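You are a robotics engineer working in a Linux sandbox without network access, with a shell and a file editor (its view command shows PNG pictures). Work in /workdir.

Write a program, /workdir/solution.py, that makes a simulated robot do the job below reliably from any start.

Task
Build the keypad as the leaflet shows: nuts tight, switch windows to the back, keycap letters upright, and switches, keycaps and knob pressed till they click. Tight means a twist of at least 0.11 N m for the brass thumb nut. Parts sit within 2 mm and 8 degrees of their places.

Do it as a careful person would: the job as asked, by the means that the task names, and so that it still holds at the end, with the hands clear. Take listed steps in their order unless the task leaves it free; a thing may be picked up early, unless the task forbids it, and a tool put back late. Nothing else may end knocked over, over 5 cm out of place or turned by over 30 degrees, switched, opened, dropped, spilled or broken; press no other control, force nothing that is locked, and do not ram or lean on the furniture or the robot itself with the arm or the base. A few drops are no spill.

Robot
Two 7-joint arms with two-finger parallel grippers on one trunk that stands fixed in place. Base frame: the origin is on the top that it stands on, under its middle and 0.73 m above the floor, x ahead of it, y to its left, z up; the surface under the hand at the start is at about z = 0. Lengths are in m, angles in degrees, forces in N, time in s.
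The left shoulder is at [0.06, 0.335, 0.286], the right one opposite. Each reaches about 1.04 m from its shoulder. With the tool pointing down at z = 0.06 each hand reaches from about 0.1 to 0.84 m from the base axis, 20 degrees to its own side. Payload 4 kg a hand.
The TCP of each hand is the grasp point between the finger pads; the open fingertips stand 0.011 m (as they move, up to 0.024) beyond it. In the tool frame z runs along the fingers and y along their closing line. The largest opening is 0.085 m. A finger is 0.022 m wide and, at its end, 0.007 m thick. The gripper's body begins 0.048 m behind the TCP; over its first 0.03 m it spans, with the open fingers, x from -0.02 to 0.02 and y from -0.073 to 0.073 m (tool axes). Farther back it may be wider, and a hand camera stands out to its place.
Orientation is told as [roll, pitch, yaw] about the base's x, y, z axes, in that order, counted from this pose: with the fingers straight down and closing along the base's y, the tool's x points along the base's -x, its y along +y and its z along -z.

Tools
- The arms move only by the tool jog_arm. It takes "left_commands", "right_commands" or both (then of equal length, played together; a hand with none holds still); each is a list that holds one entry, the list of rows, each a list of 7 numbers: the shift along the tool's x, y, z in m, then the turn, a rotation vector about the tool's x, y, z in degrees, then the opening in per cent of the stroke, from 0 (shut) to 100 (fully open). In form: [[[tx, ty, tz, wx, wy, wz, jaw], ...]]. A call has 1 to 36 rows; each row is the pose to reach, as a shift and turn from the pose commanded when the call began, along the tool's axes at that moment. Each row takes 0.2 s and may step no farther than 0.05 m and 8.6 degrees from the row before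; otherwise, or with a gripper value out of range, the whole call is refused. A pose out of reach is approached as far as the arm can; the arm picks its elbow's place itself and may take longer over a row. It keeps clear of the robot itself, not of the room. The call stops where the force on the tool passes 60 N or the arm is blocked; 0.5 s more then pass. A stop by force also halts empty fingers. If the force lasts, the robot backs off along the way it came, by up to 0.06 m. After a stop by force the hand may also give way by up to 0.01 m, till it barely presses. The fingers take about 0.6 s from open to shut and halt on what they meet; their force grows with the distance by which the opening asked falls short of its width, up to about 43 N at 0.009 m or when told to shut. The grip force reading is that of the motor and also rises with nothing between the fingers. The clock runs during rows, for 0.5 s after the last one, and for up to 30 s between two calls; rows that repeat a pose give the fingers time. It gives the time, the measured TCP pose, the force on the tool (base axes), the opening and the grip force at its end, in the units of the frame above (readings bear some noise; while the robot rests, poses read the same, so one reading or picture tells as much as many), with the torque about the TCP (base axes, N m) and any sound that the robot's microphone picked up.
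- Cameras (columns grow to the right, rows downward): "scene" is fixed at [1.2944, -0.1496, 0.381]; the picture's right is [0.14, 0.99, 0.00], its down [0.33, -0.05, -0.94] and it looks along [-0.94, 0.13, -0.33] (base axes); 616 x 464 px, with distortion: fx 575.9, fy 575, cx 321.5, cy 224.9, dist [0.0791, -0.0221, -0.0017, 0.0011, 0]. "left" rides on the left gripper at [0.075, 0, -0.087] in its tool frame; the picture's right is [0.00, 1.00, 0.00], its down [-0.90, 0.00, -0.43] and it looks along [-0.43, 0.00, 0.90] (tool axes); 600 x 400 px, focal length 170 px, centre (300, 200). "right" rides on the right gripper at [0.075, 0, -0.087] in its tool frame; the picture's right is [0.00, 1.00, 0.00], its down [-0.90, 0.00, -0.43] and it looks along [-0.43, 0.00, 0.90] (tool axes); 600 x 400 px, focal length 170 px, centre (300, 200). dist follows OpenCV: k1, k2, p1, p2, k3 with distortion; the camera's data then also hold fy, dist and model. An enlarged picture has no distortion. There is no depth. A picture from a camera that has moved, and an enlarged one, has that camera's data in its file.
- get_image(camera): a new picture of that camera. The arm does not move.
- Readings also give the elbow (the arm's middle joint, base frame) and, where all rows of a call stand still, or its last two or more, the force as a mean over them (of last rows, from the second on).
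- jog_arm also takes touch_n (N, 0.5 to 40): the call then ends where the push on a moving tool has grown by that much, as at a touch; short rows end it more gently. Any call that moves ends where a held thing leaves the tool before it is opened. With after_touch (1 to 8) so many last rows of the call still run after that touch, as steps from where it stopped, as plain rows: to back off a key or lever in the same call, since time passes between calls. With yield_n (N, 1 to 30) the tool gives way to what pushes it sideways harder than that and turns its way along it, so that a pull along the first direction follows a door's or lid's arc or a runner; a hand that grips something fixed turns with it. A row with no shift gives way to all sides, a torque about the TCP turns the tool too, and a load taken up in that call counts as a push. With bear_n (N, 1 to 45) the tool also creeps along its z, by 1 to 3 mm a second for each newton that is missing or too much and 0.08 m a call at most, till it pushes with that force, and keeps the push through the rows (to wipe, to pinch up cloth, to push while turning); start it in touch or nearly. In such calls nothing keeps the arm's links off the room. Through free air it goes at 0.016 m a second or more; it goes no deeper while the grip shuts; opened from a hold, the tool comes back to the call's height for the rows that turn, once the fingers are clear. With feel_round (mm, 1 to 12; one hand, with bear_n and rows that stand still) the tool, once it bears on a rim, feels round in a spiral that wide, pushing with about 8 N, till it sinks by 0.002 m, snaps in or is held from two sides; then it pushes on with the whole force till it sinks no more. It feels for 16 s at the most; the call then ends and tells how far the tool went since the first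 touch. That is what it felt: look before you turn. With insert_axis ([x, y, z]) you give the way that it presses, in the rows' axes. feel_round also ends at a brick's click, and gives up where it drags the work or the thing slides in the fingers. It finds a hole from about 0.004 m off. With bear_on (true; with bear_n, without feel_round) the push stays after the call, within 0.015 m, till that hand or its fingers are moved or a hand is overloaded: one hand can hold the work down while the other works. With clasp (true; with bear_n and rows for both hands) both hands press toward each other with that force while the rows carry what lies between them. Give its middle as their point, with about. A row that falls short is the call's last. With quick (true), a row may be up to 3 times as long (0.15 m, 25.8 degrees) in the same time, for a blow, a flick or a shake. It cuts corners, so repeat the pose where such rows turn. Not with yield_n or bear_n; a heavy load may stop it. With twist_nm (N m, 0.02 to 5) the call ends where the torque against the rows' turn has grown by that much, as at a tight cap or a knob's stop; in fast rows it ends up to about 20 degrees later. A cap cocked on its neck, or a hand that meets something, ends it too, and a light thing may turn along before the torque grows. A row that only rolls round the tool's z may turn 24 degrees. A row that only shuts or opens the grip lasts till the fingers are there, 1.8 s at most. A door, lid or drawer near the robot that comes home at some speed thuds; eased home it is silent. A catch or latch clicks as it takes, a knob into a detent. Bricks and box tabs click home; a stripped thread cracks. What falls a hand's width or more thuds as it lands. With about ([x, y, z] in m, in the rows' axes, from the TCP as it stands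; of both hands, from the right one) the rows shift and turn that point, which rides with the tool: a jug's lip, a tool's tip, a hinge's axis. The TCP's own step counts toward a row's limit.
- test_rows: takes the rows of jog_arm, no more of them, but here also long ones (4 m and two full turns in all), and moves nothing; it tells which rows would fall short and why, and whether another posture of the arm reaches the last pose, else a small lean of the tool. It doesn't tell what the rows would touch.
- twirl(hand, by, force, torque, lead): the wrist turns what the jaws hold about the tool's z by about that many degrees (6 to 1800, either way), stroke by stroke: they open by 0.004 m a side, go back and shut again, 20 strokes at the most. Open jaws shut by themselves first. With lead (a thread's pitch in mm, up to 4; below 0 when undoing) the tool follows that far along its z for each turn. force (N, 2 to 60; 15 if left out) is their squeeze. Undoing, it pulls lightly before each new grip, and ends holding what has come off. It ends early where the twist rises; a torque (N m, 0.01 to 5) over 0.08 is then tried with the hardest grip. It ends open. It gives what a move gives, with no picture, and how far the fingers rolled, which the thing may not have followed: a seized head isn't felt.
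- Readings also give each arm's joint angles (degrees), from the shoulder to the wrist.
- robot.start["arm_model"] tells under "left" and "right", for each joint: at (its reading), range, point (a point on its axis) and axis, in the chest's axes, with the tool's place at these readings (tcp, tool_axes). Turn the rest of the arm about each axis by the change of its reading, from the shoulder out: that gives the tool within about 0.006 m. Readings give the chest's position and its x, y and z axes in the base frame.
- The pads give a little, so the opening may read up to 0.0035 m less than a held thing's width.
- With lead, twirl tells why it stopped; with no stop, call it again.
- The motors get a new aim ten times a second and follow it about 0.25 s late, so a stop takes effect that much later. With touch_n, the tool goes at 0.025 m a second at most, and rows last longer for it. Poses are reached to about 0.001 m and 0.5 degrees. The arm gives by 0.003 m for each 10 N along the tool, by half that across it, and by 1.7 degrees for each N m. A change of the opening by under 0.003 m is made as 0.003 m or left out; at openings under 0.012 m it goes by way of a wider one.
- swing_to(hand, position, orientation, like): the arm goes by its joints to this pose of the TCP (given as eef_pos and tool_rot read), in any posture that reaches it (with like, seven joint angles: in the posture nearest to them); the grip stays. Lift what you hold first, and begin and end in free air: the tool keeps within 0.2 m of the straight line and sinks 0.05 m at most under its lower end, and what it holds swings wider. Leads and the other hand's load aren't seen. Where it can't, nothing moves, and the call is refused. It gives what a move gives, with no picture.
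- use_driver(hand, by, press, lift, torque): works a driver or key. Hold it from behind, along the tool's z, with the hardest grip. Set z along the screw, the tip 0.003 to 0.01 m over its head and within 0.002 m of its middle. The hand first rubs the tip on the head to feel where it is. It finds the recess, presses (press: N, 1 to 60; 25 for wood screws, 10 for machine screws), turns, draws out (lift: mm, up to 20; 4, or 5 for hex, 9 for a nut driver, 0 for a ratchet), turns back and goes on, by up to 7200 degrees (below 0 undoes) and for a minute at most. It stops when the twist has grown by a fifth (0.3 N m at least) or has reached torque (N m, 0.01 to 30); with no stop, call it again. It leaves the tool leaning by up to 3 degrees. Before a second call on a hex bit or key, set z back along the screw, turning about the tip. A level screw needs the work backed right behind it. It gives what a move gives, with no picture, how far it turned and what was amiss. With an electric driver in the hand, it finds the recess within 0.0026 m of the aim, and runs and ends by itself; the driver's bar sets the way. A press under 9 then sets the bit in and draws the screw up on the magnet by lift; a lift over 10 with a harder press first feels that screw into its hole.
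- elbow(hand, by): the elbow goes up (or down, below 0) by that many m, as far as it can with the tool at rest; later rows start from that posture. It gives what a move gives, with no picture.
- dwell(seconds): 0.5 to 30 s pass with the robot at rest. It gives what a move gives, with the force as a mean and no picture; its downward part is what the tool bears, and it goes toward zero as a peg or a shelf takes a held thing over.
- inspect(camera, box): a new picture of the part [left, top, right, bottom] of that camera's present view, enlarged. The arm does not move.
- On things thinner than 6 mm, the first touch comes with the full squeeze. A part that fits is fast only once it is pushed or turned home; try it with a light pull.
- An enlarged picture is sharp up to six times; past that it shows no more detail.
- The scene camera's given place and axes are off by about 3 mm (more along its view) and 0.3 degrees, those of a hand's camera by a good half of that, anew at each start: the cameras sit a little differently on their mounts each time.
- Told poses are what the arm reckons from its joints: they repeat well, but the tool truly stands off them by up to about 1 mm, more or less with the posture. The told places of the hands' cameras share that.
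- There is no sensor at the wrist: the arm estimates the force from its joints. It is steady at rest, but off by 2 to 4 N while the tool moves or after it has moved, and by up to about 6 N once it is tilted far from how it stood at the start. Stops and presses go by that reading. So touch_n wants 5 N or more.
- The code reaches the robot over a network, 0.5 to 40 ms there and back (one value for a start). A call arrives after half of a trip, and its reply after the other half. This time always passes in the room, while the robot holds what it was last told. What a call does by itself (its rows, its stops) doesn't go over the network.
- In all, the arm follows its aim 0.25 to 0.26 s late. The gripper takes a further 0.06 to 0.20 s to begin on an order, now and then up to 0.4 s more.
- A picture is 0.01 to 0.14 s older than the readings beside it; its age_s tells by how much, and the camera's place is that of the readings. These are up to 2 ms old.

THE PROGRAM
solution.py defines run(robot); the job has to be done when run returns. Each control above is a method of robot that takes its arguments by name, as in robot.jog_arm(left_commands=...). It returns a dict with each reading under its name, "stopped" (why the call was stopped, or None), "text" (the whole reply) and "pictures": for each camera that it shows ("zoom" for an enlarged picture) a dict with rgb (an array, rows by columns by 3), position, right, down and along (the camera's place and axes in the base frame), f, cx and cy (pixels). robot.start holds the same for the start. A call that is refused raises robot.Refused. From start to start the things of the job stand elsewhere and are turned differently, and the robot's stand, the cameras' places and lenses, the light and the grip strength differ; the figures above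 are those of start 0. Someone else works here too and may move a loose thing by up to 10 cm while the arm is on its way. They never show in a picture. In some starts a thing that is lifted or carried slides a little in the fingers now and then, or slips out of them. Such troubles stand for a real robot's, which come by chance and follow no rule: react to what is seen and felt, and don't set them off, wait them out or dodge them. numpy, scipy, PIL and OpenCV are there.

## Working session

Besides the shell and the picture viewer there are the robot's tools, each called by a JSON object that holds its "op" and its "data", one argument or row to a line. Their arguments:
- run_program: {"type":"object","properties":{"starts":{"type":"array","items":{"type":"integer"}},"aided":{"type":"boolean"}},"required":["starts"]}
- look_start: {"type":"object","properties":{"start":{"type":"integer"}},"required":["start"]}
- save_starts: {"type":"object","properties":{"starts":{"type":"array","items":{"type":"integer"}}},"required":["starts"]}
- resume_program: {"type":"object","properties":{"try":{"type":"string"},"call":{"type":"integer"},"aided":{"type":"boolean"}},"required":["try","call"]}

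Start 0 reads:
clock: 0.0
left_eef_pos: [0.4394, 0.1367, 0.2675]
left_tool_rot: [0.0, 0.0, 0.2]
left_contact_force: [0.0, 0.0, 0.0]
left_ft_torque: [0.0, 0.0, 0.0]
left_gripper_width: 0.0853
left_grasp_force: 0.0
left_joint angles: [-2.9, 23.7, -43.0, 91.0, 16.8, 72.0, 136.8]
left_elbow: [0.2251, 0.3451, 0.673]
right_eef_pos: [0.4625, -0.2857, 0.341]
right_tool_rot: [0.0, 0.0, -0.1]
right_contact_force: [0.0, 0.0, 0.0]
right_ft_torque: [0.0, 0.0, 0.0]
right_gripper_width: 0.0853
right_grasp_force: 0.0
right_joint angles: [-41.1, 31.4, -79.5, 83.9, 30.9, 89.8, 143.1]
right_elbow: [0.2143, -0.4789, 0.648]
chest position: [-0.0, 0.0001, 0.2858]
chest axes: [[1.0, -0.0004, 0.0], [0.0004, 1.0, 0.0], [0.0, 0.0, 1.0]]
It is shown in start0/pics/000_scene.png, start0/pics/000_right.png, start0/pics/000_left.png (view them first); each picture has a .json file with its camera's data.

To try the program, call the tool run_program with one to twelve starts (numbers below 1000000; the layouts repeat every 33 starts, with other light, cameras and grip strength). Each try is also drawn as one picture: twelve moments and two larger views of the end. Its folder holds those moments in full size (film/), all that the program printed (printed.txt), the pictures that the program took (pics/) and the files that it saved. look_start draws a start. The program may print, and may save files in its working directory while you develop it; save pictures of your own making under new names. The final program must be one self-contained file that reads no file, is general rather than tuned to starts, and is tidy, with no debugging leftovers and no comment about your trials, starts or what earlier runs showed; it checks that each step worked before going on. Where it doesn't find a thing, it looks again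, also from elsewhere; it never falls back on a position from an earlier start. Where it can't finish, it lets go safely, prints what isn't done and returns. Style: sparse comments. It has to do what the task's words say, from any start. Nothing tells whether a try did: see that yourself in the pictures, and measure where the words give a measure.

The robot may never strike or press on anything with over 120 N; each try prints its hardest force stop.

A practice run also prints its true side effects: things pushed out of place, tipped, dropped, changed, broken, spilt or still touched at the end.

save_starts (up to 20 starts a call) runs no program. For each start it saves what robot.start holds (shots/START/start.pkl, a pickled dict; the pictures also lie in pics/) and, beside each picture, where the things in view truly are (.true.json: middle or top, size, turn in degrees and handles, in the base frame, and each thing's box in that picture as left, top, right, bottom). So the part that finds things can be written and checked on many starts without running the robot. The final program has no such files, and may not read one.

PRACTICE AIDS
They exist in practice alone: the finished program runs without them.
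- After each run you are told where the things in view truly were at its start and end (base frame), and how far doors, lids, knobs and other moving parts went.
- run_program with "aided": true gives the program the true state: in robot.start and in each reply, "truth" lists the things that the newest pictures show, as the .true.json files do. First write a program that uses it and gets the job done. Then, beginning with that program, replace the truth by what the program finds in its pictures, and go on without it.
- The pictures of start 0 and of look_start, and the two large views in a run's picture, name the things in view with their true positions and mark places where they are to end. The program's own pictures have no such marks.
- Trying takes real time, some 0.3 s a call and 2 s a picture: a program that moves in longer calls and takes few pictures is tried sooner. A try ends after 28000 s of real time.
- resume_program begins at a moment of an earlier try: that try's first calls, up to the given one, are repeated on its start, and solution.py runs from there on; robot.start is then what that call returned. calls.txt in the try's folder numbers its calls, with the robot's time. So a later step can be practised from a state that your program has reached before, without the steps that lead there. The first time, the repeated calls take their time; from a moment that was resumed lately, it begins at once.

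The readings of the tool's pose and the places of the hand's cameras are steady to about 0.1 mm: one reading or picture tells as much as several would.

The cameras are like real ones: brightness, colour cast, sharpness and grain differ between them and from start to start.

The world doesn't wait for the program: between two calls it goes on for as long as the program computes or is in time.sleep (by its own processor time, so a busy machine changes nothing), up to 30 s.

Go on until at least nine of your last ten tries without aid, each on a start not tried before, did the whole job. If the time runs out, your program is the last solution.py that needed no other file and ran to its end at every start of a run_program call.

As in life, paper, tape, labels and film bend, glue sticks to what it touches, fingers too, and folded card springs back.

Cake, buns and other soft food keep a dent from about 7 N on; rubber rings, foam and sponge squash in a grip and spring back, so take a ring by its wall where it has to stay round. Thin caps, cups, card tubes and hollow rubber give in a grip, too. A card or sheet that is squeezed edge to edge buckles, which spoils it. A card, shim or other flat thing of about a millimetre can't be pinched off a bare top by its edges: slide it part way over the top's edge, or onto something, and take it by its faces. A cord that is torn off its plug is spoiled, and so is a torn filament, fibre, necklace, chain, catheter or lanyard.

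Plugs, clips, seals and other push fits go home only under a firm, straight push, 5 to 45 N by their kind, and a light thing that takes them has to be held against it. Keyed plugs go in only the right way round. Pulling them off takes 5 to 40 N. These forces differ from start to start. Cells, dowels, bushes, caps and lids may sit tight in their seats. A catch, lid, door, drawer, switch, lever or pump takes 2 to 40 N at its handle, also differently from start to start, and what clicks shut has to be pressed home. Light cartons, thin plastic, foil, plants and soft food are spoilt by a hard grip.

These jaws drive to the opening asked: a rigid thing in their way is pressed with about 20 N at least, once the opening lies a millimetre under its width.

```bash
cd /workdir && ls -laR . | head -50 && for f in start0/pics/*.json; do echo $f; cat $f; echo; done; nproc; free -g; python3 -c "import cv2, numpy, scipy; print(cv2.__version__, numpy.__version__, scipy.__version__)"; pip list 2>/dev/null
```

```text
.:
total 16
drwxr-xr-x  4 agent agent 4096 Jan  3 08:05 .
drwxr-xr-x 22 root  root  4096 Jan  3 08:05 ..
drwxr-xr-x  2 agent agent 4096 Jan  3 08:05 pics
drwxr-xr-x  3 agent agent 4096 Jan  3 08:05 start0

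./pics:
total 8
drwxr-xr-x 2 agent agent 4096 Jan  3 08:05 .
drwxr-xr-x 4 agent agent 4096 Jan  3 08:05 ..

./start0:
total 12
drwxr-xr-x 3 agent agent 4096 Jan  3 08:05 .
drwxr-xr-x 4 agent agent 4096 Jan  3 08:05 ..
drwxr-xr-x 2 agent agent 4096 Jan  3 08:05 pics

./start0/pics:
total 1048
drwxr-xr-x 2 agent agent   4096 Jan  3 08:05 .
drwxr-xr-x 3 agent agent   4096 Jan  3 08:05 ..
-rw-r--r-- 1 agent agent    196 Jan  1  1970 000_left.json
-rw-r--r-- 1 agent agent 344256 Jan  1  1970 000_left.png
-rw-r--r-- 1 agent agent    198 Jan  1  1970 000_right.json
-rw-r--r-- 1 agent agent 316547 Jan  1  1970 000_right.png
-rw-r--r-- 1 agent agent    275 Jan  1  1970 000_scene.json
-rw-r--r-- 1 agent agent 383196 Jan  1  1970 000_scene.png
start0/pics/000_left.json
{"position": [0.3637, 0.1358, 0.3548], "right": [-0.0027, 1.0, -0.0007], "down": [0.9027, 0.0028, 0.4303], "along": [0.4303, 0.0006, -0.9027], "f": 169.8, "cx": 300.0, "cy": 200.0, "age_s": 0.021}
start0/pics/000_right.json
{"position": [0.3859, -0.2854, 0.4279], "right": [0.0028, 1.0, -0.0018], "down": [0.9022, -0.0018, 0.4314], "along": [0.4314, -0.0028, -0.9022], "f": 169.8, "cx": 300.0, "cy": 200.0, "age_s": 0.026}
start0/pics/000_scene.json
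{"position": [1.2944, -0.1496, 0.381], "right": [0.1415, 0.9899, 0.0], "down": [0.325, -0.0465, -0.9446], "along": [-0.9351, 0.1337, -0.3283], "f": 575.9, "cx": 321.5, "cy": 224.9, "fy": 575.0, "dist": [0.0791, -0.0221, -0.0017, 0.0011, 0], "model": "radial", "age_s": 0.088}
2
               total        used        free      shared  buff/cache   available
Mem:               3           0           3           0           0           3
Swap:              0           0           0
4.12.0 2.3.5 1.16.1
```

View /workdir/start0/pics/000_scene.png

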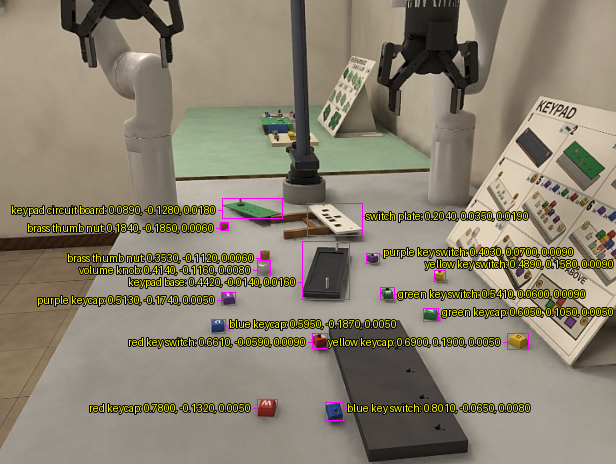

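View /workdir/start0/pics/000_right.png

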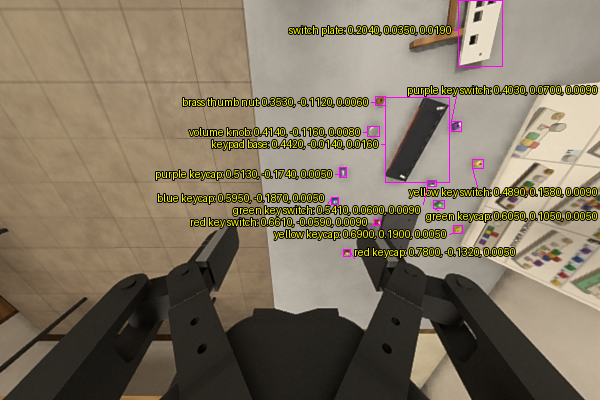

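View /workdir/start0/pics/000_left.png

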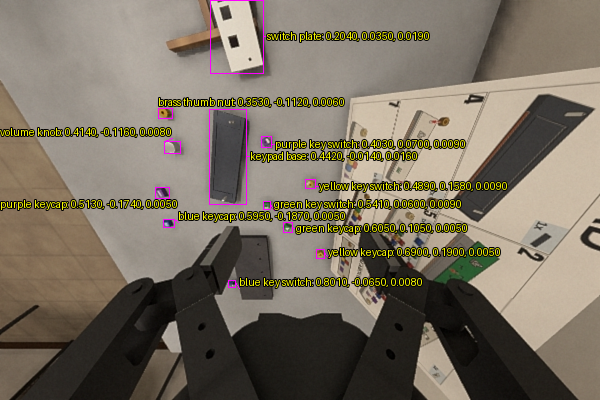

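{"op": "save_starts", "data": {
  "starts": [0,1,2,3,4,5,6,7,8,9,10,11,12,13,14,15,16,17,18,19]
}}

```text
shots/0: start.pkl, pics/000_scene.true.json, pics/000_right.true.json, pics/000_left.true.json
shots/1: start.pkl, pics/000_scene.true.json, pics/000_right.true.json, pics/000_left.true.json
shots/2: start.pkl, pics/000_scene.true.json, pics/000_right.true.json, pics/000_left.true.json
shots/3: start.pkl, pics/000_scene.true.json, pics/000_right.true.json, pics/000_left.true.json
shots/4: start.pkl, pics/000_scene.true.json, pics/000_right.true.json, pics/000_left.true.json
shots/5: start.pkl, pics/000_scene.true.json, pics/000_right.true.json, pics/000_left.true.json
shots/6: start.pkl, pics/000_scene.true.json, pics/000_right.true.json, pics/000_left.true.json
shots/7: start.pkl, pics/000_scene.true.json, pics/000_right.true.json, pics/000_left.true.json
shots/8: start.pkl, pics/000_scene.true.json, pics/000_right.true.json, pics/000_left.true.json
shots/9: start.pkl, pics/000_scene.true.json, pics/000_right.true.json, pics/000_left.true.json
shots/10: start.pkl, pics/000_scene.true.json, pics/000_right.true.json, pics/000_left.true.json
shots/11: start.pkl, pics/000_scene.true.json, pics/000_right.true.json, pics/000_left.true.json
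shots/12: start.pkl, pics/000_scene.true.json, pics/000_right.true.json, pics/000_left.true.json
shots/13: start.pkl, pics/000_scene.true.json, pics/000_right.true.json, pics/000_left.true.json
shots/14: start.pkl, pics/000_scene.true.json, pics/000_right.true.json, pics/000_left.true.json
shots/15: start.pkl, pics/000_scene.true.json, pics/000_right.true.json, pics/000_left.true.json
shots/16: start.pkl, pics/000_scene.true.json, pics/000_right.true.json, pics/000_left.true.json
shots/17: start.pkl, pics/000_scene.true.json, pics/000_right.true.json, pics/000_left.true.json
shots/18: start.pkl, pics/000_scene.true.json, pics/000_right.true.json, pics/000_left.true.json
shots/19: start.pkl, pics/000_scene.true.json, pics/000_right.true.json, pics/000_left.true.json
```

```bash
cd /workdir && ls -R shots | head -40; cat shots/0/pics/*scene*.true.json
```

```text
shots:
0
1
10
11
12
13
14
15
16
17
18
19
2
3
4
5
6
7
8
9

shots/0:
pics
start.pkl

shots/0/pics:
000_left.json
000_left.png
000_left.true.json
000_right.json
000_right.png
000_right.true.json
000_scene.json
000_scene.png
000_scene.true.json

shots/1:
pics
start.pkl
{"time_s": 0.0, "things": [{"name": "keypad base", "centre": [0.442, -0.014, 0.016], "size": [0.18, 0.056, 0.031], "yaw": -15.0, "tilt": 0, "foot_top_z": [0.0, 0.031], "box": [302, 241, 349, 299]}, {"name": "keypad circuit board", "centre": [0.089, -0.128, 0.018], "size": [0.176, 0.052, 0.02], "yaw": 26.0, "tilt": 5, "foot_top_z": [0.0, 0.037], "box": [222, 198, 282, 218]}, {"name": "switch plate", "centre": [0.204, 0.035, 0.019], "size": [0.176, 0.052, 0.005], "yaw": 11.0, "tilt": 0, "foot_top_z": [0.016, 0.021], "box": [307, 203, 362, 235]}, {"name": "brass thumb nut", "centre": [0.184, -0.185, 0.006], "size": [0.016, 0.015, 0.012], "yaw": -55.0, "tilt":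 0, "foot_top_z": [0.0, 0.012], "box": [220, 222, 228, 230]}, {"name": "brass thumb nut", "centre": [0.353, -0.112, 0.006], "size": [0.016, 0.015, 0.012], "yaw": -85.0, "tilt": 0, "foot_top_z": [0.0, 0.012], "box": [260, 251, 269, 260]}, {"name": "yellow key switch", "centre": [0.489, 0.158, 0.009], "size": [0.016, 0.016, 0.018], "yaw": 149.0, "tilt": 0, "foot_top_z": [0.0, 0.018], "box": [434, 270, 445, 281]}, {"name": "red key switch", "centre": [0.661, -0.059, 0.009], "size": [0.016, 0.016, 0.018], "yaw": 17.0, "tilt": 0, "foot_top_z": [0.0, 0.018], "box": [312, 333, 327, 348]}, {"name": "green key switch", "centre": [0.541, 0.06, 0.009], "size": [0.016, 0.016, 0.018], "yaw": -88.0, "tilt": 0, "foot_top_z": [0.0, 0.018], "box": [380, 287, 394, 299]}, {"name": "blue key switch", "centre": [0.801, -0.065, 0.008], "size": [0.016, 0.016, 0.018], "yaw": -170.0, "tilt": 143, "foot_top_z": [-0.004, 0.02], "box": [325, 402, 343, 420]}, {"name": "purple key switch", "centre": [0.403, 0.07, 0.009], "size": [0.016, 0.016, 0.018], "yaw": 30.0, "tilt": 0, "foot_top_z": [0.0, 0.018], "box": [366, 253, 379, 263]}, {"name": "yellow keycap", "centre": [0.69, 0.19, 0.005], "size": [0.018, 0.018, 0.01], "yaw": -149.0, "tilt": 0, "foot_top_z": [0.0, 0.011], "box": [507, 333, 528, 349]}, {"name": "red keycap", "centre": [0.78, -0.132, 0.005], "size": [0.018, 0.018, 0.01], "yaw": -103.0, "tilt": 0, "foot_top_z": [0.0, 0.011], "box": [257, 399, 277, 417]}, {"name": "green keycap", "centre": [0.605, 0.105, 0.005], "size": [0.018, 0.018, 0.01], "yaw": 150.0, "tilt": 0, "foot_top_z": [0.0, 0.011], "box": [423, 308, 438, 321]}, {"name": "blue keycap", "centre": [0.595, -0.187, 0.005], "size": [0.018, 0.018, 0.01], "yaw": -89.0, "tilt": 0, "foot_top_z": [0.0, 0.011], "box": [211, 319, 225, 333]},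 {"name": "purple keycap", "centre": [0.513, -0.174, 0.005], "size": [0.023, 0.018, 0.01], "yaw": -171.0, "tilt": 0, "foot_top_z": [0.0, 0.011], "box": [221, 292, 235, 305]}, {"name": "volume knob", "centre": [0.414, -0.116, 0.008], "size": [0.021, 0.021, 0.016], "yaw": -126.0, "tilt": 0, "foot_top_z": [0.0, 0.016], "box": [257, 260, 270, 275]}]}
```

{"op": "save_starts", "data": {
  "starts": [20,21,22,23,24,25,26,27,28,29,30,31,32]
}}

```text
shots/20: start.pkl, pics/000_scene.true.json, pics/000_right.true.json, pics/000_left.true.json
shots/21: start.pkl, pics/000_scene.true.json, pics/000_right.true.json, pics/000_left.true.json
shots/22: start.pkl, pics/000_scene.true.json, pics/000_right.true.json, pics/000_left.true.json
shots/23: start.pkl, pics/000_scene.true.json, pics/000_right.true.json, pics/000_left.true.json
shots/24: start.pkl, pics/000_scene.true.json, pics/000_right.true.json, pics/000_left.true.json
shots/25: start.pkl, pics/000_scene.true.json, pics/000_right.true.json, pics/000_left.true.json
shots/26: start.pkl, pics/000_scene.true.json, pics/000_right.true.json, pics/000_left.true.json
shots/27: start.pkl, pics/000_scene.true.json, pics/000_right.true.json, pics/000_left.true.json
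shots/28: start.pkl, pics/000_scene.true.json, pics/000_right.true.json, pics/000_left.true.json
shots/29: start.pkl, pics/000_scene.true.json, pics/000_right.true.json, pics/000_left.true.json
shots/30: start.pkl, pics/000_scene.true.json, pics/000_right.true.json, pics/000_left.true.json
shots/31: start.pkl, pics/000_scene.true.json, pics/000_right.true.json, pics/000_left.true.json
shots/32: start.pkl, pics/000_scene.true.json, pics/000_right.true.json, pics/000_left.true.json
```

```bash
cd /workdir && python3 -c "
import pickle,json
s=pickle.load(open('shots/0/start.pkl','rb'))
for k,v in s.items():
    if k=='pictures':
        for c,p in v.items(): print(c,{a:(b if a!='rgb' else b.shape) for a,b in p.items()})
    else: print(k,repr(v))
for i in range(0,8):
    th={}
    print('---',i)
    for c in ['scene','left','right']:
        for t in json.load(open(f'shots/{i}/pics/000_{c}.true.json'))['things']:
            th[(t['name'],tuple(t['centre']))]=t
    for t in th.values(): print({k:v for k,v in t.items() if k!='box'})
"
python3 -c "
import cv2,numpy as np
ims=[cv2.imread(f'/workdir/shots/{i}/pics/000_scene.png') for i in range(12)]
cv2.imwrite('/tmp/m.png',np.vstack([np.hstack(ims[i*3:i*3+3]) for i in range(3)]))
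"
```

```text
stopped None
text 'clock: 0.0\nleft_eef_pos: [0.4394, 0.1367, 0.2675]\nleft_tool_rot: [0.0, 0.0, 0.2]\nleft_contact_force: [0.0, 0.0, 0.0]\nleft_ft_torque: [0.0, 0.0, 0.0]\nleft_gripper_width: 0.0853\nleft_grasp_force: 0.0\nleft_joint angles: [-2.9, 23.7, -43.0, 91.0, 16.8, 72.0, 136.8]\nleft_elbow: [0.2251, 0.3451, 0.673]\nright_eef_pos: [0.4625, -0.2857, 0.341]\nright_tool_rot: [0.0, 0.0, -0.1]\nright_contact_force: [0.0, 0.0, 0.0]\nright_ft_torque: [0.0, 0.0, 0.0]\nright_gripper_width: 0.0853\nright_grasp_force: 0.0\nright_joint angles: [-41.1, 31.4, -79.5, 83.9, 30.9, 89.8, 143.1]\nright_elbow: [0.2143, -0.4789, 0.648]\nchest position: [-0.0, 0.0001, 0.2858]\nchest axes: [[1.0, -0.0004, 0.0], [0.0004, 1.0, 0.0], [0.0, 0.0, 1.0]]'
clock 0.0
left_eef_pos [0.4394, 0.1367, 0.2675]
left_tool_rot [0.0, 0.0, 0.2]
left_contact_force [0.0, 0.0, 0.0]
left_ft_torque [0.0, 0.0, 0.0]
left_gripper_width 0.0853
left_grasp_force 0.0
left_joint angles [-2.9, 23.7, -43.0, 91.0, 16.8, 72.0, 136.8]
left_elbow [0.2251, 0.3451, 0.673]
right_eef_pos [0.4625, -0.2857, 0.341]
right_tool_rot [0.0, 0.0, -0.1]
right_contact_force [0.0, 0.0, 0.0]
right_ft_torque [0.0, 0.0, 0.0]
right_gripper_width 0.0853
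right_grasp_force 0.0
right_joint angles [-41.1, 31.4, -79.5, 83.9, 30.9, 89.8, 143.1]
right_elbow [0.2143, -0.4789, 0.648]
chest position [-0.0, 0.0001, 0.2858]
chest axes [[1.0, -0.0004, 0.0], [0.0004, 1.0, 0.0], [0.0, 0.0, 1.0]]
scene {'position': array([ 1.2944, -0.1496,  0.381 ]), 'right': array([0.1415, 0.9899, 0.    ]), 'down': array([ 0.325 , -0.0465, -0.9446]), 'along': array([-0.9351,  0.1337, -0.3283]), 'f': 575.9, 'cx': 321.5, 'cy': 224.9, 'fy': 575.0, 'dist': array([ 0.0791, -0.0221, -0.0017,  0.0011,  0.    ]), 'model': 'radial', 'age_s': 0.088, 'rgb': (464, 616, 3)}
right {'position': array([ 0.3859, -0.2854,  0.4279]), 'right': array([ 0.0028,  1.    , -0.0018]), 'down': array([ 0.9022, -0.0018,  0.4314]), 'along': array([ 0.4314, -0.0028, -0.9022]), 'f': 169.8, 'cx': 300.0, 'cy': 200.0, 'age_s': 0.026, 'rgb': (400, 600, 3)}
left {'position': array([0.3637, 0.1358, 0.3548]), 'right': array([-2.7e-03,  1.0e+00, -7.0e-04]), 'down': array([0.9027, 0.0028, 0.4303]), 'along': array([ 4.303e-01,  6.000e-04, -9.027e-01]), 'f': 169.8, 'cx': 300.0, 'cy': 200.0, 'age_s': 0.021, 'rgb': (400, 600, 3)}
arm_model {'left': {'at': [-2.92, 23.71, -43.03, 91.02, 16.77, 71.96, 136.79], 'range': [[-175.0, 175.0], [-126.0, 126.0], [-175.0, 175.0], [2.0, 145.0], [-175.0, 175.0], [-117.0, 117.0], [-175.0, 175.0]], 'point': [[0.06, 0.33, -0.1283], [0.0597, 0.3354, 0.0], [0.1439, 0.346, 0.1927], [0.2246, 0.3455, 0.387], [0.3659, 0.2056, 0.3241], [0.4395, 0.1369, 0.2913], [0.4393, 0.1368, 0.1238]], 'axis': [[0.0, 0.0, -1.0], [-0.0509, 0.9987, 0.0], [0.4016, 0.0205, 0.9156], [0.5868, 0.7618, -0.2744], [0.6959, -0.6477, -0.3102], [0.6813, 0.732, 0.0], [-0.0004, 0.0003, -1.0]], 'slides': [False, False, False, False, False, False, False], 'tcp': [0.4393, 0.1369, -0.0182], 'tool_axes':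 [[-1.0, -0.0046, 0.0004], [-0.0046, 1.0, 0.0003], [-0.0004, 0.0003, -1.0]]}, 'right': {'at': [-41.06, 31.39, -79.52, 83.87, 30.88, 89.81, 143.11], 'range': [[-175.0, 175.0], [-126.0, 126.0], [-175.0, 175.0], [2.0, 145.0], [-175.0, 175.0], [-117.0, 117.0], [-175.0, 175.0]], 'point': [[0.06, -0.33, -0.1283], [0.0565, -0.3341, 0.0], [0.1349, -0.4108, 0.1796], [0.2143, -0.4784, 0.3625], [0.3779, -0.3492, 0.3651], [0.4626, -0.2855, 0.3648], [0.4626, -0.2855, 0.1973]], 'axis': [[0.0, 0.0, 1.0], [0.6569, 0.754, 0.0], [-0.3928, 0.3422, -0.8536], [-0.5134, 0.6885, 0.5122], [-0.8006, -0.5992, 0.0031], [-0.5992, 0.8006, -0.0011], [-0.0009, 0.0008, 1.0]], 'slides': [False, False, False, False, False, False, False], 'tcp': [0.4627, -0.2856, 0.0553], 'tool_axes': [[-1.0, 0.0013, -0.0009], [0.0013, 1.0, -0.0008], [0.0009, -0.0008, -1.0]]}}
--- 0
{'name': 'keypad base', 'centre': [0.442, -0.014, 0.016], 'size': [0.18, 0.056, 0.031], 'yaw': -15.0, 'tilt': 0, 'foot_top_z': [0.0, 0.031]}
{'name': 'keypad circuit board', 'centre': [0.089, -0.128, 0.018], 'size': [0.176, 0.052, 0.02], 'yaw': 26.0, 'tilt': 5, 'foot_top_z': [0.0, 0.037]}
{'name': 'switch plate', 'centre': [0.204, 0.035, 0.019], 'size': [0.176, 0.052, 0.005], 'yaw': 11.0, 'tilt': 0, 'foot_top_z': [0.016, 0.021]}
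{'name': 'brass thumb nut', 'centre': [0.184, -0.185, 0.006], 'size': [0.016, 0.015, 0.012], 'yaw': -55.0, 'tilt': 0, 'foot_top_z': [0.0, 0.012]}
{'name': 'brass thumb nut', 'centre': [0.353, -0.112, 0.006], 'size': [0.016, 0.015, 0.012], 'yaw': -85.0, 'tilt': 0, 'foot_top_z': [0.0, 0.012]}
{'name': 'yellow key switch', 'centre': [0.489, 0.158, 0.009], 'size': [0.016, 0.016, 0.018], 'yaw': 149.0, 'tilt': 0, 'foot_top_z': [0.0, 0.018]}
{'name': 'red key switch', 'centre': [0.661, -0.059, 0.009], 'size': [0.016, 0.016, 0.018], 'yaw': 17.0, 'tilt': 0, 'foot_top_z': [0.0, 0.018]}
{'name': 'green key switch', 'centre': [0.541, 0.06, 0.009], 'size': [0.016, 0.016, 0.018], 'yaw': -88.0, 'tilt': 0, 'foot_top_z': [0.0, 0.018]}
{'name': 'blue key switch', 'centre': [0.801, -0.065, 0.008], 'size': [0.016, 0.016, 0.018], 'yaw': -170.0, 'tilt': 143, 'foot_top_z': [-0.004, 0.02]}
{'name': 'purple key switch', 'centre': [0.403, 0.07, 0.009], 'size': [0.016, 0.016, 0.018], 'yaw': 30.0, 'tilt': 0, 'foot_top_z': [0.0, 0.018]}
{'name': 'yellow keycap', 'centre': [0.69, 0.19, 0.005], 'size': [0.018, 0.018, 0.01], 'yaw': -149.0, 'tilt': 0, 'foot_top_z': [0.0, 0.011]}
{'name': 'red keycap', 'centre': [0.78, -0.132, 0.005], 'size': [0.018, 0.018, 0.01], 'yaw': -103.0, 'tilt': 0, 'foot_top_z': [0.0, 0.011]}
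{'name': 'green keycap', 'centre': [0.605, 0.105, 0.005], 'size': [0.018, 0.018, 0.01], 'yaw': 150.0, 'tilt': 0, 'foot_top_z': [0.0, 0.011]}
{'name': 'blue keycap', 'centre': [0.595, -0.187, 0.005], 'size': [0.018, 0.018, 0.01], 'yaw': -89.0, 'tilt': 0, 'foot_top_z': [0.0, 0.011]}
{'name': 'purple keycap', 'centre': [0.513, -0.174, 0.005], 'size': [0.023, 0.018, 0.01], 'yaw': -171.0, 'tilt': 0, 'foot_top_z': [0.0, 0.011]}
{'name': 'volume knob', 'centre': [0.414, -0.116, 0.008], 'size': [0.021, 0.021, 0.016], 'yaw': -126.0, 'tilt': 0, 'foot_top_z': [0.0, 0.016]}
--- 1
{'name': 'keypad base', 'centre': [0.563, 0.108, 0.016], 'size': [0.18, 0.056, 0.031], 'yaw': -167.0, 'tilt': 0, 'foot_top_z': [0.0, 0.031]}
{'name': 'keypad circuit board', 'centre': [0.697, 0.148, 0.01], 'size': [0.176, 0.052, 0.02], 'yaw': 91.0, 'tilt': 0, 'foot_top_z': [0.0, 0.02]}
{'name': 'switch plate', 'centre': [0.785, -0.068, 0.019], 'size': [0.176, 0.052, 0.005], 'yaw': 177.0, 'tilt': 0, 'foot_top_z': [0.016, 0.021]}
{'name': 'brass thumb nut', 'centre': [0.467, -0.006, 0.006], 'size': [0.016, 0.015, 0.012], 'yaw': 124.0, 'tilt': 0, 'foot_top_z': [0.0, 0.012]}
{'name': 'brass thumb nut', 'centre': [0.523, 0.011, 0.006], 'size': [0.016, 0.015, 0.012], 'yaw': -163.0, 'tilt': 0, 'foot_top_z': [0.0, 0.012]}
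{'name': 'yellow key switch', 'centre': [0.428, -0.13, 0.009], 'size': [0.016, 0.016, 0.018], 'yaw': -167.0, 'tilt': 0, 'foot_top_z': [0.0, 0.018]}
{'name': 'red key switch', 'centre': [0.441, 0.14, 0.009], 'size': [0.016, 0.016, 0.018], 'yaw': 131.0, 'tilt': 0, 'foot_top_z': [0.0, 0.018]}
{'name': 'green key switch', 'centre': [0.543, -0.035, 0.009], 'size': [0.016, 0.016, 0.018], 'yaw': 38.0, 'tilt': 0, 'foot_top_z': [0.0, 0.018]}
{'name': 'blue key switch', 'centre': [0.211, 0.082, 0.009], 'size': [0.016, 0.016, 0.018], 'yaw': 108.0, 'tilt': 0, 'foot_top_z': [0.0, 0.018]}
{'name': 'purple key switch', 'centre': [0.613, 0.03, 0.009], 'size': [0.016, 0.016, 0.018], 'yaw': -116.0, 'tilt': 0, 'foot_top_z': [0.0, 0.018]}
{'name': 'yellow keycap', 'centre': [0.497, -0.09, 0.005], 'size': [0.018, 0.018, 0.01], 'yaw': -25.0, 'tilt': 0, 'foot_top_z': [0.0, 0.011]}
{'name': 'red keycap', 'centre': [0.285, -0.243, 0.005], 'size': [0.018, 0.018, 0.01], 'yaw': -61.0, 'tilt': 0, 'foot_top_z': [0.0, 0.011]}
{'name': 'green keycap', 'centre': [0.556, -0.073, 0.005], 'size': [0.018, 0.018, 0.01], 'yaw': 115.0, 'tilt': 0, 'foot_top_z': [0.0, 0.011]}
{'name': 'blue keycap', 'centre': [0.445, -0.027, 0.005], 'size': [0.018, 0.018, 0.01], 'yaw': 114.0, 'tilt': 180, 'foot_top_z': [0.0, 0.011]}
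{'name': 'purple keycap', 'centre': [0.389, 0.155, 0.005], 'size': [0.023, 0.018, 0.01], 'yaw': -94.0, 'tilt': 0, 'foot_top_z': [0.0, 0.011]}
{'name': 'volume knob', 'centre': [0.589, -0.013, 0.008], 'size': [0.021, 0.021, 0.016], 'yaw': 20.0, 'tilt': 0, 'foot_top_z': [0.0, 0.016]}
--- 2
{'name': 'keypad base', 'centre': [0.617, -0.121, 0.016], 'size': [0.18, 0.056, 0.031], 'yaw': 164.0, 'tilt': 0, 'foot_top_z': [0.0, 0.031]}
{'name': 'keypad circuit board', 'centre': [0.639, -0.017, 0.01], 'size': [0.176, 0.052, 0.02], 'yaw': -176.0, 'tilt': 0, 'foot_top_z': [0.0, 0.02]}
{'name': 'switch plate', 'centre': [0.828, -0.14, 0.019], 'size': [0.176, 0.052, 0.005], 'yaw': 178.0, 'tilt': 0, 'foot_top_z': [0.016, 0.021]}
{'name': 'brass thumb nut', 'centre': [0.841, 0.073, 0.006], 'size': [0.016, 0.015, 0.012], 'yaw': -5.0, 'tilt': 0, 'foot_top_z': [0.0, 0.012]}
{'name': 'brass thumb nut', 'centre': [0.623, 0.087, 0.006], 'size': [0.016, 0.015, 0.012], 'yaw': 3.0, 'tilt': 0, 'foot_top_z': [0.0, 0.012]}
{'name': 'yellow key switch', 'centre': [0.376, -0.156, 0.009], 'size': [0.016, 0.016, 0.018], 'yaw': -8.0, 'tilt': 0, 'foot_top_z': [0.0, 0.018]}
{'name': 'red key switch', 'centre': [0.239, 0.116, 0.009], 'size': [0.016, 0.016, 0.018], 'yaw': 20.0, 'tilt': 0, 'foot_top_z': [0.0, 0.018]}
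{'name': 'green key switch', 'centre': [0.523, 0.126, 0.009], 'size': [0.016, 0.016, 0.018], 'yaw': -41.0, 'tilt': 0, 'foot_top_z': [0.0, 0.018]}
{'name': 'blue key switch', 'centre': [0.5, 0.013, 0.009], 'size': [0.016, 0.016, 0.018], 'yaw': 118.0, 'tilt': 0, 'foot_top_z': [0.0, 0.018]}
{'name': 'purple key switch', 'centre': [0.483, -0.111, 0.009], 'size': [0.016, 0.016, 0.018], 'yaw': 65.0, 'tilt': 0, 'foot_top_z': [0.0, 0.018]}
{'name': 'yellow keycap', 'centre': [0.617, 0.158, 0.005], 'size': [0.018, 0.018, 0.01], 'yaw': -2.0, 'tilt': 0, 'foot_top_z': [0.0, 0.011]}
{'name': 'red keycap', 'centre': [0.397, -0.114, 0.005], 'size': [0.018, 0.018, 0.01], 'yaw': 58.0, 'tilt': 0, 'foot_top_z': [0.0, 0.011]}
{'name': 'green keycap', 'centre': [0.465, 0.078, 0.005], 'size': [0.018, 0.018, 0.01], 'yaw': 141.0, 'tilt': 0, 'foot_top_z': [0.0, 0.011]}
{'name': 'blue keycap', 'centre': [0.281, -0.089, 0.005], 'size': [0.018, 0.018, 0.01], 'yaw': -118.0, 'tilt': 0, 'foot_top_z': [0.0, 0.011]}
{'name': 'purple keycap', 'centre': [0.295, 0.158, 0.005], 'size': [0.023, 0.018, 0.01], 'yaw': 91.0, 'tilt': 0, 'foot_top_z': [0.0, 0.011]}
{'name': 'volume knob', 'centre': [0.566, 0.125, 0.008], 'size': [0.021, 0.021, 0.016], 'yaw': 64.0, 'tilt': 0, 'foot_top_z': [0.0, 0.016]}
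--- 3
{'name': 'keypad base', 'centre': [0.098, 0.133, 0.016], 'size': [0.18, 0.056, 0.031], 'yaw': -105.0, 'tilt': 0, 'foot_top_z': [0.0, 0.031]}
{'name': 'keypad circuit board', 'centre': [0.252, 0.178, 0.022], 'size': [0.176, 0.052, 0.02], 'yaw': -69.0, 'tilt': 32, 'foot_top_z': [0.0, 0.044]}
{'name': 'switch plate', 'centre': [0.361, 0.245, 0.019], 'size': [0.176, 0.052, 0.005], 'yaw': -73.0, 'tilt': 0, 'foot_top_z': [0.016, 0.021]}
{'name': 'brass thumb nut', 'centre': [0.311, 0.411, 0.006], 'size': [0.016, 0.015, 0.012], 'yaw': -110.0, 'tilt': 0, 'foot_top_z': [0.0, 0.012]}
{'name': 'brass thumb nut', 'centre': [0.343, 0.113, 0.006], 'size': [0.016, 0.015, 0.012], 'yaw': -43.0, 'tilt': 0, 'foot_top_z': [0.0, 0.012]}
{'name': 'yellow key switch', 'centre': [0.418, -0.384, 0.009], 'size': [0.016, 0.016, 0.018], 'yaw': 125.0, 'tilt': 0, 'foot_top_z': [0.0, 0.018]}
{'name': 'red key switch', 'centre': [0.397, -0.275, 0.009], 'size': [0.016, 0.016, 0.018], 'yaw': -41.0, 'tilt': 0, 'foot_top_z': [0.0, 0.018]}
{'name': 'green key switch', 'centre': [0.371, -0.042, 0.009], 'size': [0.016, 0.016, 0.018], 'yaw': 2.0, 'tilt': 0, 'foot_top_z': [0.0, 0.018]}
{'name': 'blue key switch', 'centre': [0.246, -0.401, 0.009], 'size': [0.016, 0.016, 0.018], 'yaw': 92.0, 'tilt': 0, 'foot_top_z': [0.0, 0.018]}
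{'name': 'purple key switch', 'centre': [0.461, 0.063, 0.009], 'size': [0.016, 0.016, 0.018], 'yaw': -169.0, 'tilt': 0, 'foot_top_z': [0.0, 0.018]}
{'name': 'yellow keycap', 'centre': [0.161, -0.077, 0.005], 'size': [0.018, 0.018, 0.01], 'yaw': -175.0, 'tilt': 0, 'foot_top_z': [0.0, 0.011]}
{'name': 'red keycap', 'centre': [0.365, -0.08, 0.005], 'size': [0.018, 0.018, 0.01], 'yaw': 161.0, 'tilt': 0, 'foot_top_z': [0.0, 0.011]}
{'name': 'green keycap', 'centre': [0.182, -0.188, 0.005], 'size': [0.018, 0.018, 0.01], 'yaw': -50.0, 'tilt': 0, 'foot_top_z': [0.0, 0.011]}
{'name': 'blue keycap', 'centre': [0.383, 0.088, 0.005], 'size': [0.018, 0.018, 0.01], 'yaw': -53.0, 'tilt': 0, 'foot_top_z': [0.0, 0.011]}
{'name': 'purple keycap', 'centre': [0.316, -0.057, 0.005], 'size': [0.023, 0.018, 0.01], 'yaw': -71.0, 'tilt': 0, 'foot_top_z': [0.0, 0.011]}
{'name': 'volume knob', 'centre': [0.108, 0.268, 0.008], 'size': [0.021, 0.021, 0.016], 'yaw': 82.0, 'tilt': 0, 'foot_top_z': [0.0, 0.016]}
--- 4
{'name': 'keypad base', 'centre': [0.213, -0.01, 0.016], 'size': [0.18, 0.056, 0.031], 'yaw': -115.0, 'tilt': 0, 'foot_top_z': [0.0, 0.031]}
{'name': 'keypad circuit board', 'centre': [0.354, -0.053, 0.01], 'size': [0.176, 0.052, 0.02], 'yaw': -83.0, 'tilt': 0, 'foot_top_z': [0.0, 0.02]}
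{'name': 'switch plate', 'centre': [0.292, 0.264, 0.019], 'size': [0.176, 0.052, 0.005], 'yaw': -107.0, 'tilt': 0, 'foot_top_z': [0.016, 0.021]}
{'name': 'brass thumb nut', 'centre': [0.093, 0.104, 0.006], 'size': [0.016, 0.015, 0.012], 'yaw': -137.0, 'tilt': 0, 'foot_top_z': [0.0, 0.012]}
{'name': 'brass thumb nut', 'centre': [0.082, 0.02, 0.006], 'size': [0.016, 0.015, 0.012], 'yaw': 109.0, 'tilt': 0, 'foot_top_z': [0.0, 0.012]}
{'name': 'yellow key switch', 'centre': [0.113, 0.028, 0.007], 'size': [0.016, 0.016, 0.018], 'yaw': -86.0, 'tilt': 105, 'foot_top_z': [-0.002, 0.017]}
{'name': 'red key switch', 'centre': [0.208, -0.388, 0.007], 'size': [0.016, 0.016, 0.018], 'yaw': 4.0, 'tilt': 105, 'foot_top_z': [-0.002, 0.017]}
{'name': 'green key switch', 'centre': [0.422, -0.022, 0.009], 'size': [0.016, 0.016, 0.018], 'yaw': 170.0, 'tilt': 0, 'foot_top_z': [0.0, 0.018]}
{'name': 'blue key switch', 'centre': [0.301, 0.083, 0.009], 'size': [0.016, 0.016, 0.018], 'yaw': 179.0, 'tilt': 0, 'foot_top_z': [0.0, 0.018]}
{'name': 'purple key switch', 'centre': [0.319, -0.273, 0.009], 'size': [0.016, 0.016, 0.018], 'yaw': -168.0, 'tilt': 0, 'foot_top_z': [0.0, 0.018]}
{'name': 'yellow keycap', 'centre': [0.133, -0.272, 0.005], 'size': [0.018, 0.018, 0.01], 'yaw': 163.0, 'tilt': 0, 'foot_top_z': [0.0, 0.011]}
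{'name': 'red keycap', 'centre': [0.153, -0.231, 0.005], 'size': [0.018, 0.018, 0.01], 'yaw': 131.0, 'tilt': 0, 'foot_top_z': [0.0, 0.011]}
{'name': 'green keycap', 'centre': [0.298, -0.402, 0.005], 'size': [0.018, 0.018, 0.01], 'yaw': -62.0, 'tilt': 0, 'foot_top_z': [0.0, 0.011]}
{'name': 'blue keycap', 'centre': [0.286, -0.289, 0.019], 'size': [0.018, 0.018, 0.01], 'yaw': 75.0, 'tilt': 0, 'foot_top_z': [0.014, 0.025]}
{'name': 'purple keycap', 'centre': [0.118, -0.175, 0.005], 'size': [0.023, 0.018, 0.01], 'yaw': -110.0, 'tilt': 0, 'foot_top_z': [0.0, 0.011]}
{'name': 'volume knob', 'centre': [0.436, 0.243, 0.008], 'size': [0.021, 0.021, 0.016], 'yaw': 39.0, 'tilt': 0, 'foot_top_z': [0.0, 0.016]}
--- 5
{'name': 'keypad base', 'centre': [0.207, -0.155, 0.016], 'size': [0.18, 0.056, 0.031], 'yaw': 16.0, 'tilt': 0, 'foot_top_z': [0.0, 0.031]}
{'name': 'switch plate', 'centre': [0.418, 0.152, 0.019], 'size': [0.176, 0.052, 0.005], 'yaw': -85.0, 'tilt': 0, 'foot_top_z': [0.016, 0.021]}
{'name': 'brass thumb nut', 'centre': [0.071, 0.162, 0.006], 'size': [0.016, 0.015, 0.012], 'yaw': -151.0, 'tilt': 0, 'foot_top_z': [0.0, 0.012]}
{'name': 'yellow key switch', 'centre': [0.425, -0.297, 0.009], 'size': [0.016, 0.016, 0.018], 'yaw': 129.0, 'tilt': 0, 'foot_top_z': [0.0, 0.018]}
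{'name': 'red key switch', 'centre': [0.433, -0.372, 0.009], 'size': [0.016, 0.016, 0.018], 'yaw': -88.0, 'tilt': 0, 'foot_top_z': [0.0, 0.018]}
{'name': 'green key switch', 'centre': [0.256, -0.525, 0.009], 'size': [0.016, 0.016, 0.018], 'yaw': -46.0, 'tilt': 0, 'foot_top_z': [0.0, 0.018]}
{'name': 'blue key switch', 'centre': [0.435, -0.261, 0.009], 'size': [0.016, 0.016, 0.018], 'yaw': -166.0, 'tilt': 0, 'foot_top_z': [0.0, 0.018]}
{'name': 'purple key switch', 'centre': [0.409, -0.458, 0.009], 'size': [0.016, 0.016, 0.018], 'yaw': -121.0, 'tilt': 0, 'foot_top_z': [0.0, 0.018]}
{'name': 'yellow keycap', 'centre': [0.148, -0.376, 0.005], 'size': [0.018, 0.018, 0.01], 'yaw': 121.0, 'tilt': 0, 'foot_top_z': [0.0, 0.011]}
{'name': 'red keycap', 'centre': [0.312, -0.212, 0.005], 'size': [0.018, 0.018, 0.01], 'yaw': 57.0, 'tilt': 180, 'foot_top_z': [0.0, 0.011]}
{'name': 'green keycap', 'centre': [0.374, -0.123, 0.005], 'size': [0.018, 0.018, 0.01], 'yaw': -40.0, 'tilt': 0, 'foot_top_z': [0.0, 0.011]}
{'name': 'blue keycap', 'centre': [0.299, -0.56, 0.005], 'size': [0.018, 0.018, 0.01], 'yaw': 134.0, 'tilt': 0, 'foot_top_z': [0.0, 0.011]}
{'name': 'purple keycap', 'centre': [0.369, -0.363, 0.005], 'size': [0.023, 0.018, 0.01], 'yaw': -121.0, 'tilt': 0, 'foot_top_z': [0.0, 0.011]}
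{'name': 'volume knob', 'centre': [0.316, -0.029, 0.008], 'size': [0.021, 0.021, 0.016], 'yaw': 168.0, 'tilt': 0, 'foot_top_z': [0.0, 0.016]}
{'name': 'keypad leaflet', 'centre': [0.572, -0.07, 0.133], 'size': [0.42, 0.193, 0.265], 'yaw': -89.0, 'tilt': 0, 'foot_top_z': [0.0, 0.265]}
{'name': 'board rest', 'centre': [0.375, 0.161, 0.008], 'size': [0.108, 0.144, 0.016], 'yaw': -85.0, 'tilt': 0, 'foot_top_z': [0.0, 0.016]}
--- 6
{'name': 'keypad base', 'centre': [0.24, 0.149, 0.016], 'size': [0.18, 0.056, 0.031], 'yaw': 165.0, 'tilt': 0, 'foot_top_z': [0.0, 0.031]}
{'name': 'keypad circuit board', 'centre': [0.284, 0.342, 0.01], 'size': [0.176, 0.052, 0.02], 'yaw': -82.0, 'tilt': 0, 'foot_top_z': [0.0, 0.02]}
{'name': 'switch plate', 'centre': [0.428, 0.339, 0.019], 'size': [0.176, 0.052, 0.005], 'yaw': -81.0, 'tilt': 0, 'foot_top_z': [0.016, 0.021]}
{'name': 'brass thumb nut', 'centre': [0.089, 0.187, 0.006], 'size': [0.016, 0.015, 0.012], 'yaw': 84.0, 'tilt': 0, 'foot_top_z': [0.0, 0.012]}
{'name': 'brass thumb nut', 'centre': [0.428, 0.148, 0.006], 'size': [0.016, 0.015, 0.012], 'yaw': -151.0, 'tilt': 0, 'foot_top_z': [0.0, 0.012]}
{'name': 'yellow key switch', 'centre': [0.452, 0.036, 0.009], 'size': [0.016, 0.016, 0.018], 'yaw': -29.0, 'tilt': 0, 'foot_top_z': [0.0, 0.018]}
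{'name': 'red key switch', 'centre': [0.184, -0.312, 0.009], 'size': [0.016, 0.016, 0.018], 'yaw': 8.0, 'tilt': 0, 'foot_top_z': [0.0, 0.018]}
{'name': 'green key switch', 'centre': [0.316, 0.028, 0.009], 'size': [0.016, 0.016, 0.018], 'yaw': 62.0, 'tilt': 0, 'foot_top_z': [0.0, 0.018]}
{'name': 'blue key switch', 'centre': [0.442, -0.219, 0.009], 'size': [0.016, 0.016, 0.018], 'yaw': -8.0, 'tilt': 0, 'foot_top_z': [0.0, 0.018]}
{'name': 'purple key switch', 'centre': [0.425, 0.09, 0.009], 'size': [0.016, 0.016, 0.018], 'yaw': 95.0, 'tilt': 0, 'foot_top_z': [0.0, 0.018]}
{'name': 'yellow keycap', 'centre': [0.106, 0.04, 0.005], 'size': [0.018, 0.018, 0.01], 'yaw': -169.0, 'tilt': 0, 'foot_top_z': [0.0, 0.011]}
{'name': 'red keycap', 'centre': [0.453, -0.068, 0.005], 'size': [0.018, 0.018, 0.01], 'yaw': 86.0, 'tilt': 0, 'foot_top_z': [0.0, 0.011]}
{'name': 'green keycap', 'centre': [0.151, 0.034, 0.005], 'size': [0.018, 0.018, 0.01], 'yaw': 40.0, 'tilt': 0, 'foot_top_z': [0.0, 0.011]}
{'name': 'blue keycap', 'centre': [0.137, -0.105, 0.005], 'size': [0.018, 0.018, 0.01], 'yaw': -20.0, 'tilt': 0, 'foot_top_z': [0.0, 0.011]}
{'name': 'purple keycap', 'centre': [0.226, -0.09, 0.005], 'size': [0.023, 0.018, 0.01], 'yaw': 145.0, 'tilt': 0, 'foot_top_z': [0.0, 0.011]}
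{'name': 'volume knob', 'centre': [0.103, 0.233, 0.008], 'size': [0.021, 0.021, 0.016], 'yaw': 82.0, 'tilt': 0, 'foot_top_z': [0.0, 0.016]}
--- 7
{'name': 'keypad base', 'centre': [0.492, -0.061, 0.016], 'size': [0.18, 0.056, 0.031], 'yaw': 4.0, 'tilt': 0, 'foot_top_z': [0.0, 0.031]}
{'name': 'keypad circuit board', 'centre': [0.234, -0.148, 0.01], 'size': [0.176, 0.052, 0.02], 'yaw': -21.0, 'tilt': 0, 'foot_top_z': [0.0, 0.02]}
{'name': 'switch plate', 'centre': [0.211, 0.033, 0.019], 'size': [0.176, 0.052, 0.005], 'yaw': 26.0, 'tilt': 0, 'foot_top_z': [0.016, 0.021]}
{'name': 'brass thumb nut', 'centre': [0.333, -0.052, 0.006], 'size': [0.016, 0.015, 0.012], 'yaw': 109.0, 'tilt': 0, 'foot_top_z': [0.0, 0.012]}
{'name': 'brass thumb nut', 'centre': [0.465, 0.002, 0.006], 'size': [0.016, 0.015, 0.012], 'yaw': -146.0, 'tilt': 0, 'foot_top_z': [0.0, 0.012]}
{'name': 'yellow key switch', 'centre': [0.817, 0.132, 0.009], 'size': [0.016, 0.016, 0.018], 'yaw': 92.0, 'tilt': 0, 'foot_top_z': [0.0, 0.018]}
{'name': 'red key switch', 'centre': [0.653, 0.14, 0.009], 'size': [0.016, 0.016, 0.018], 'yaw': 153.0, 'tilt': 0, 'foot_top_z': [0.0, 0.018]}
{'name': 'green key switch', 'centre': [0.876, -0.071, 0.009], 'size': [0.016, 0.016, 0.018], 'yaw': -168.0, 'tilt': 0, 'foot_top_z': [0.0, 0.018]}
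{'name': 'blue key switch', 'centre': [0.403, 0.132, 0.009], 'size': [0.016, 0.016, 0.018], 'yaw': -83.0, 'tilt': 0, 'foot_top_z': [0.0, 0.018]}
{'name': 'purple key switch', 'centre': [0.524, 0.049, 0.009], 'size': [0.016, 0.016, 0.018], 'yaw': 115.0, 'tilt': 0, 'foot_top_z': [0.0, 0.018]}
{'name': 'yellow keycap', 'centre': [0.459, 0.088, 0.005], 'size': [0.018, 0.018, 0.01], 'yaw': 97.0, 'tilt': 0, 'foot_top_z': [0.0, 0.011]}
{'name': 'red keycap', 'centre': [0.658, -0.174, 0.005], 'size': [0.018, 0.018, 0.01], 'yaw': -162.0, 'tilt': 0, 'foot_top_z': [0.0, 0.011]}
{'name': 'green keycap', 'centre': [0.569, 0.033, 0.005], 'size': [0.018, 0.018, 0.01], 'yaw': 79.0, 'tilt': 0, 'foot_top_z': [0.0, 0.011]}
{'name': 'blue keycap', 'centre': [0.639, 0.072, 0.019], 'size': [0.018, 0.018, 0.01], 'yaw': -49.0, 'tilt': 0, 'foot_top_z': [0.014, 0.025]}
{'name': 'purple keycap', 'centre': [0.687, 0.058, 0.019], 'size': [0.023, 0.018, 0.01], 'yaw': 49.0, 'tilt': 0, 'foot_top_z': [0.014, 0.025]}
{'name': 'volume knob', 'centre': [0.488, -0.238, 0.008], 'size': [0.021, 0.021, 0.016], 'yaw': 158.0, 'tilt': 0, 'foot_top_z': [0.0, 0.016]}
```

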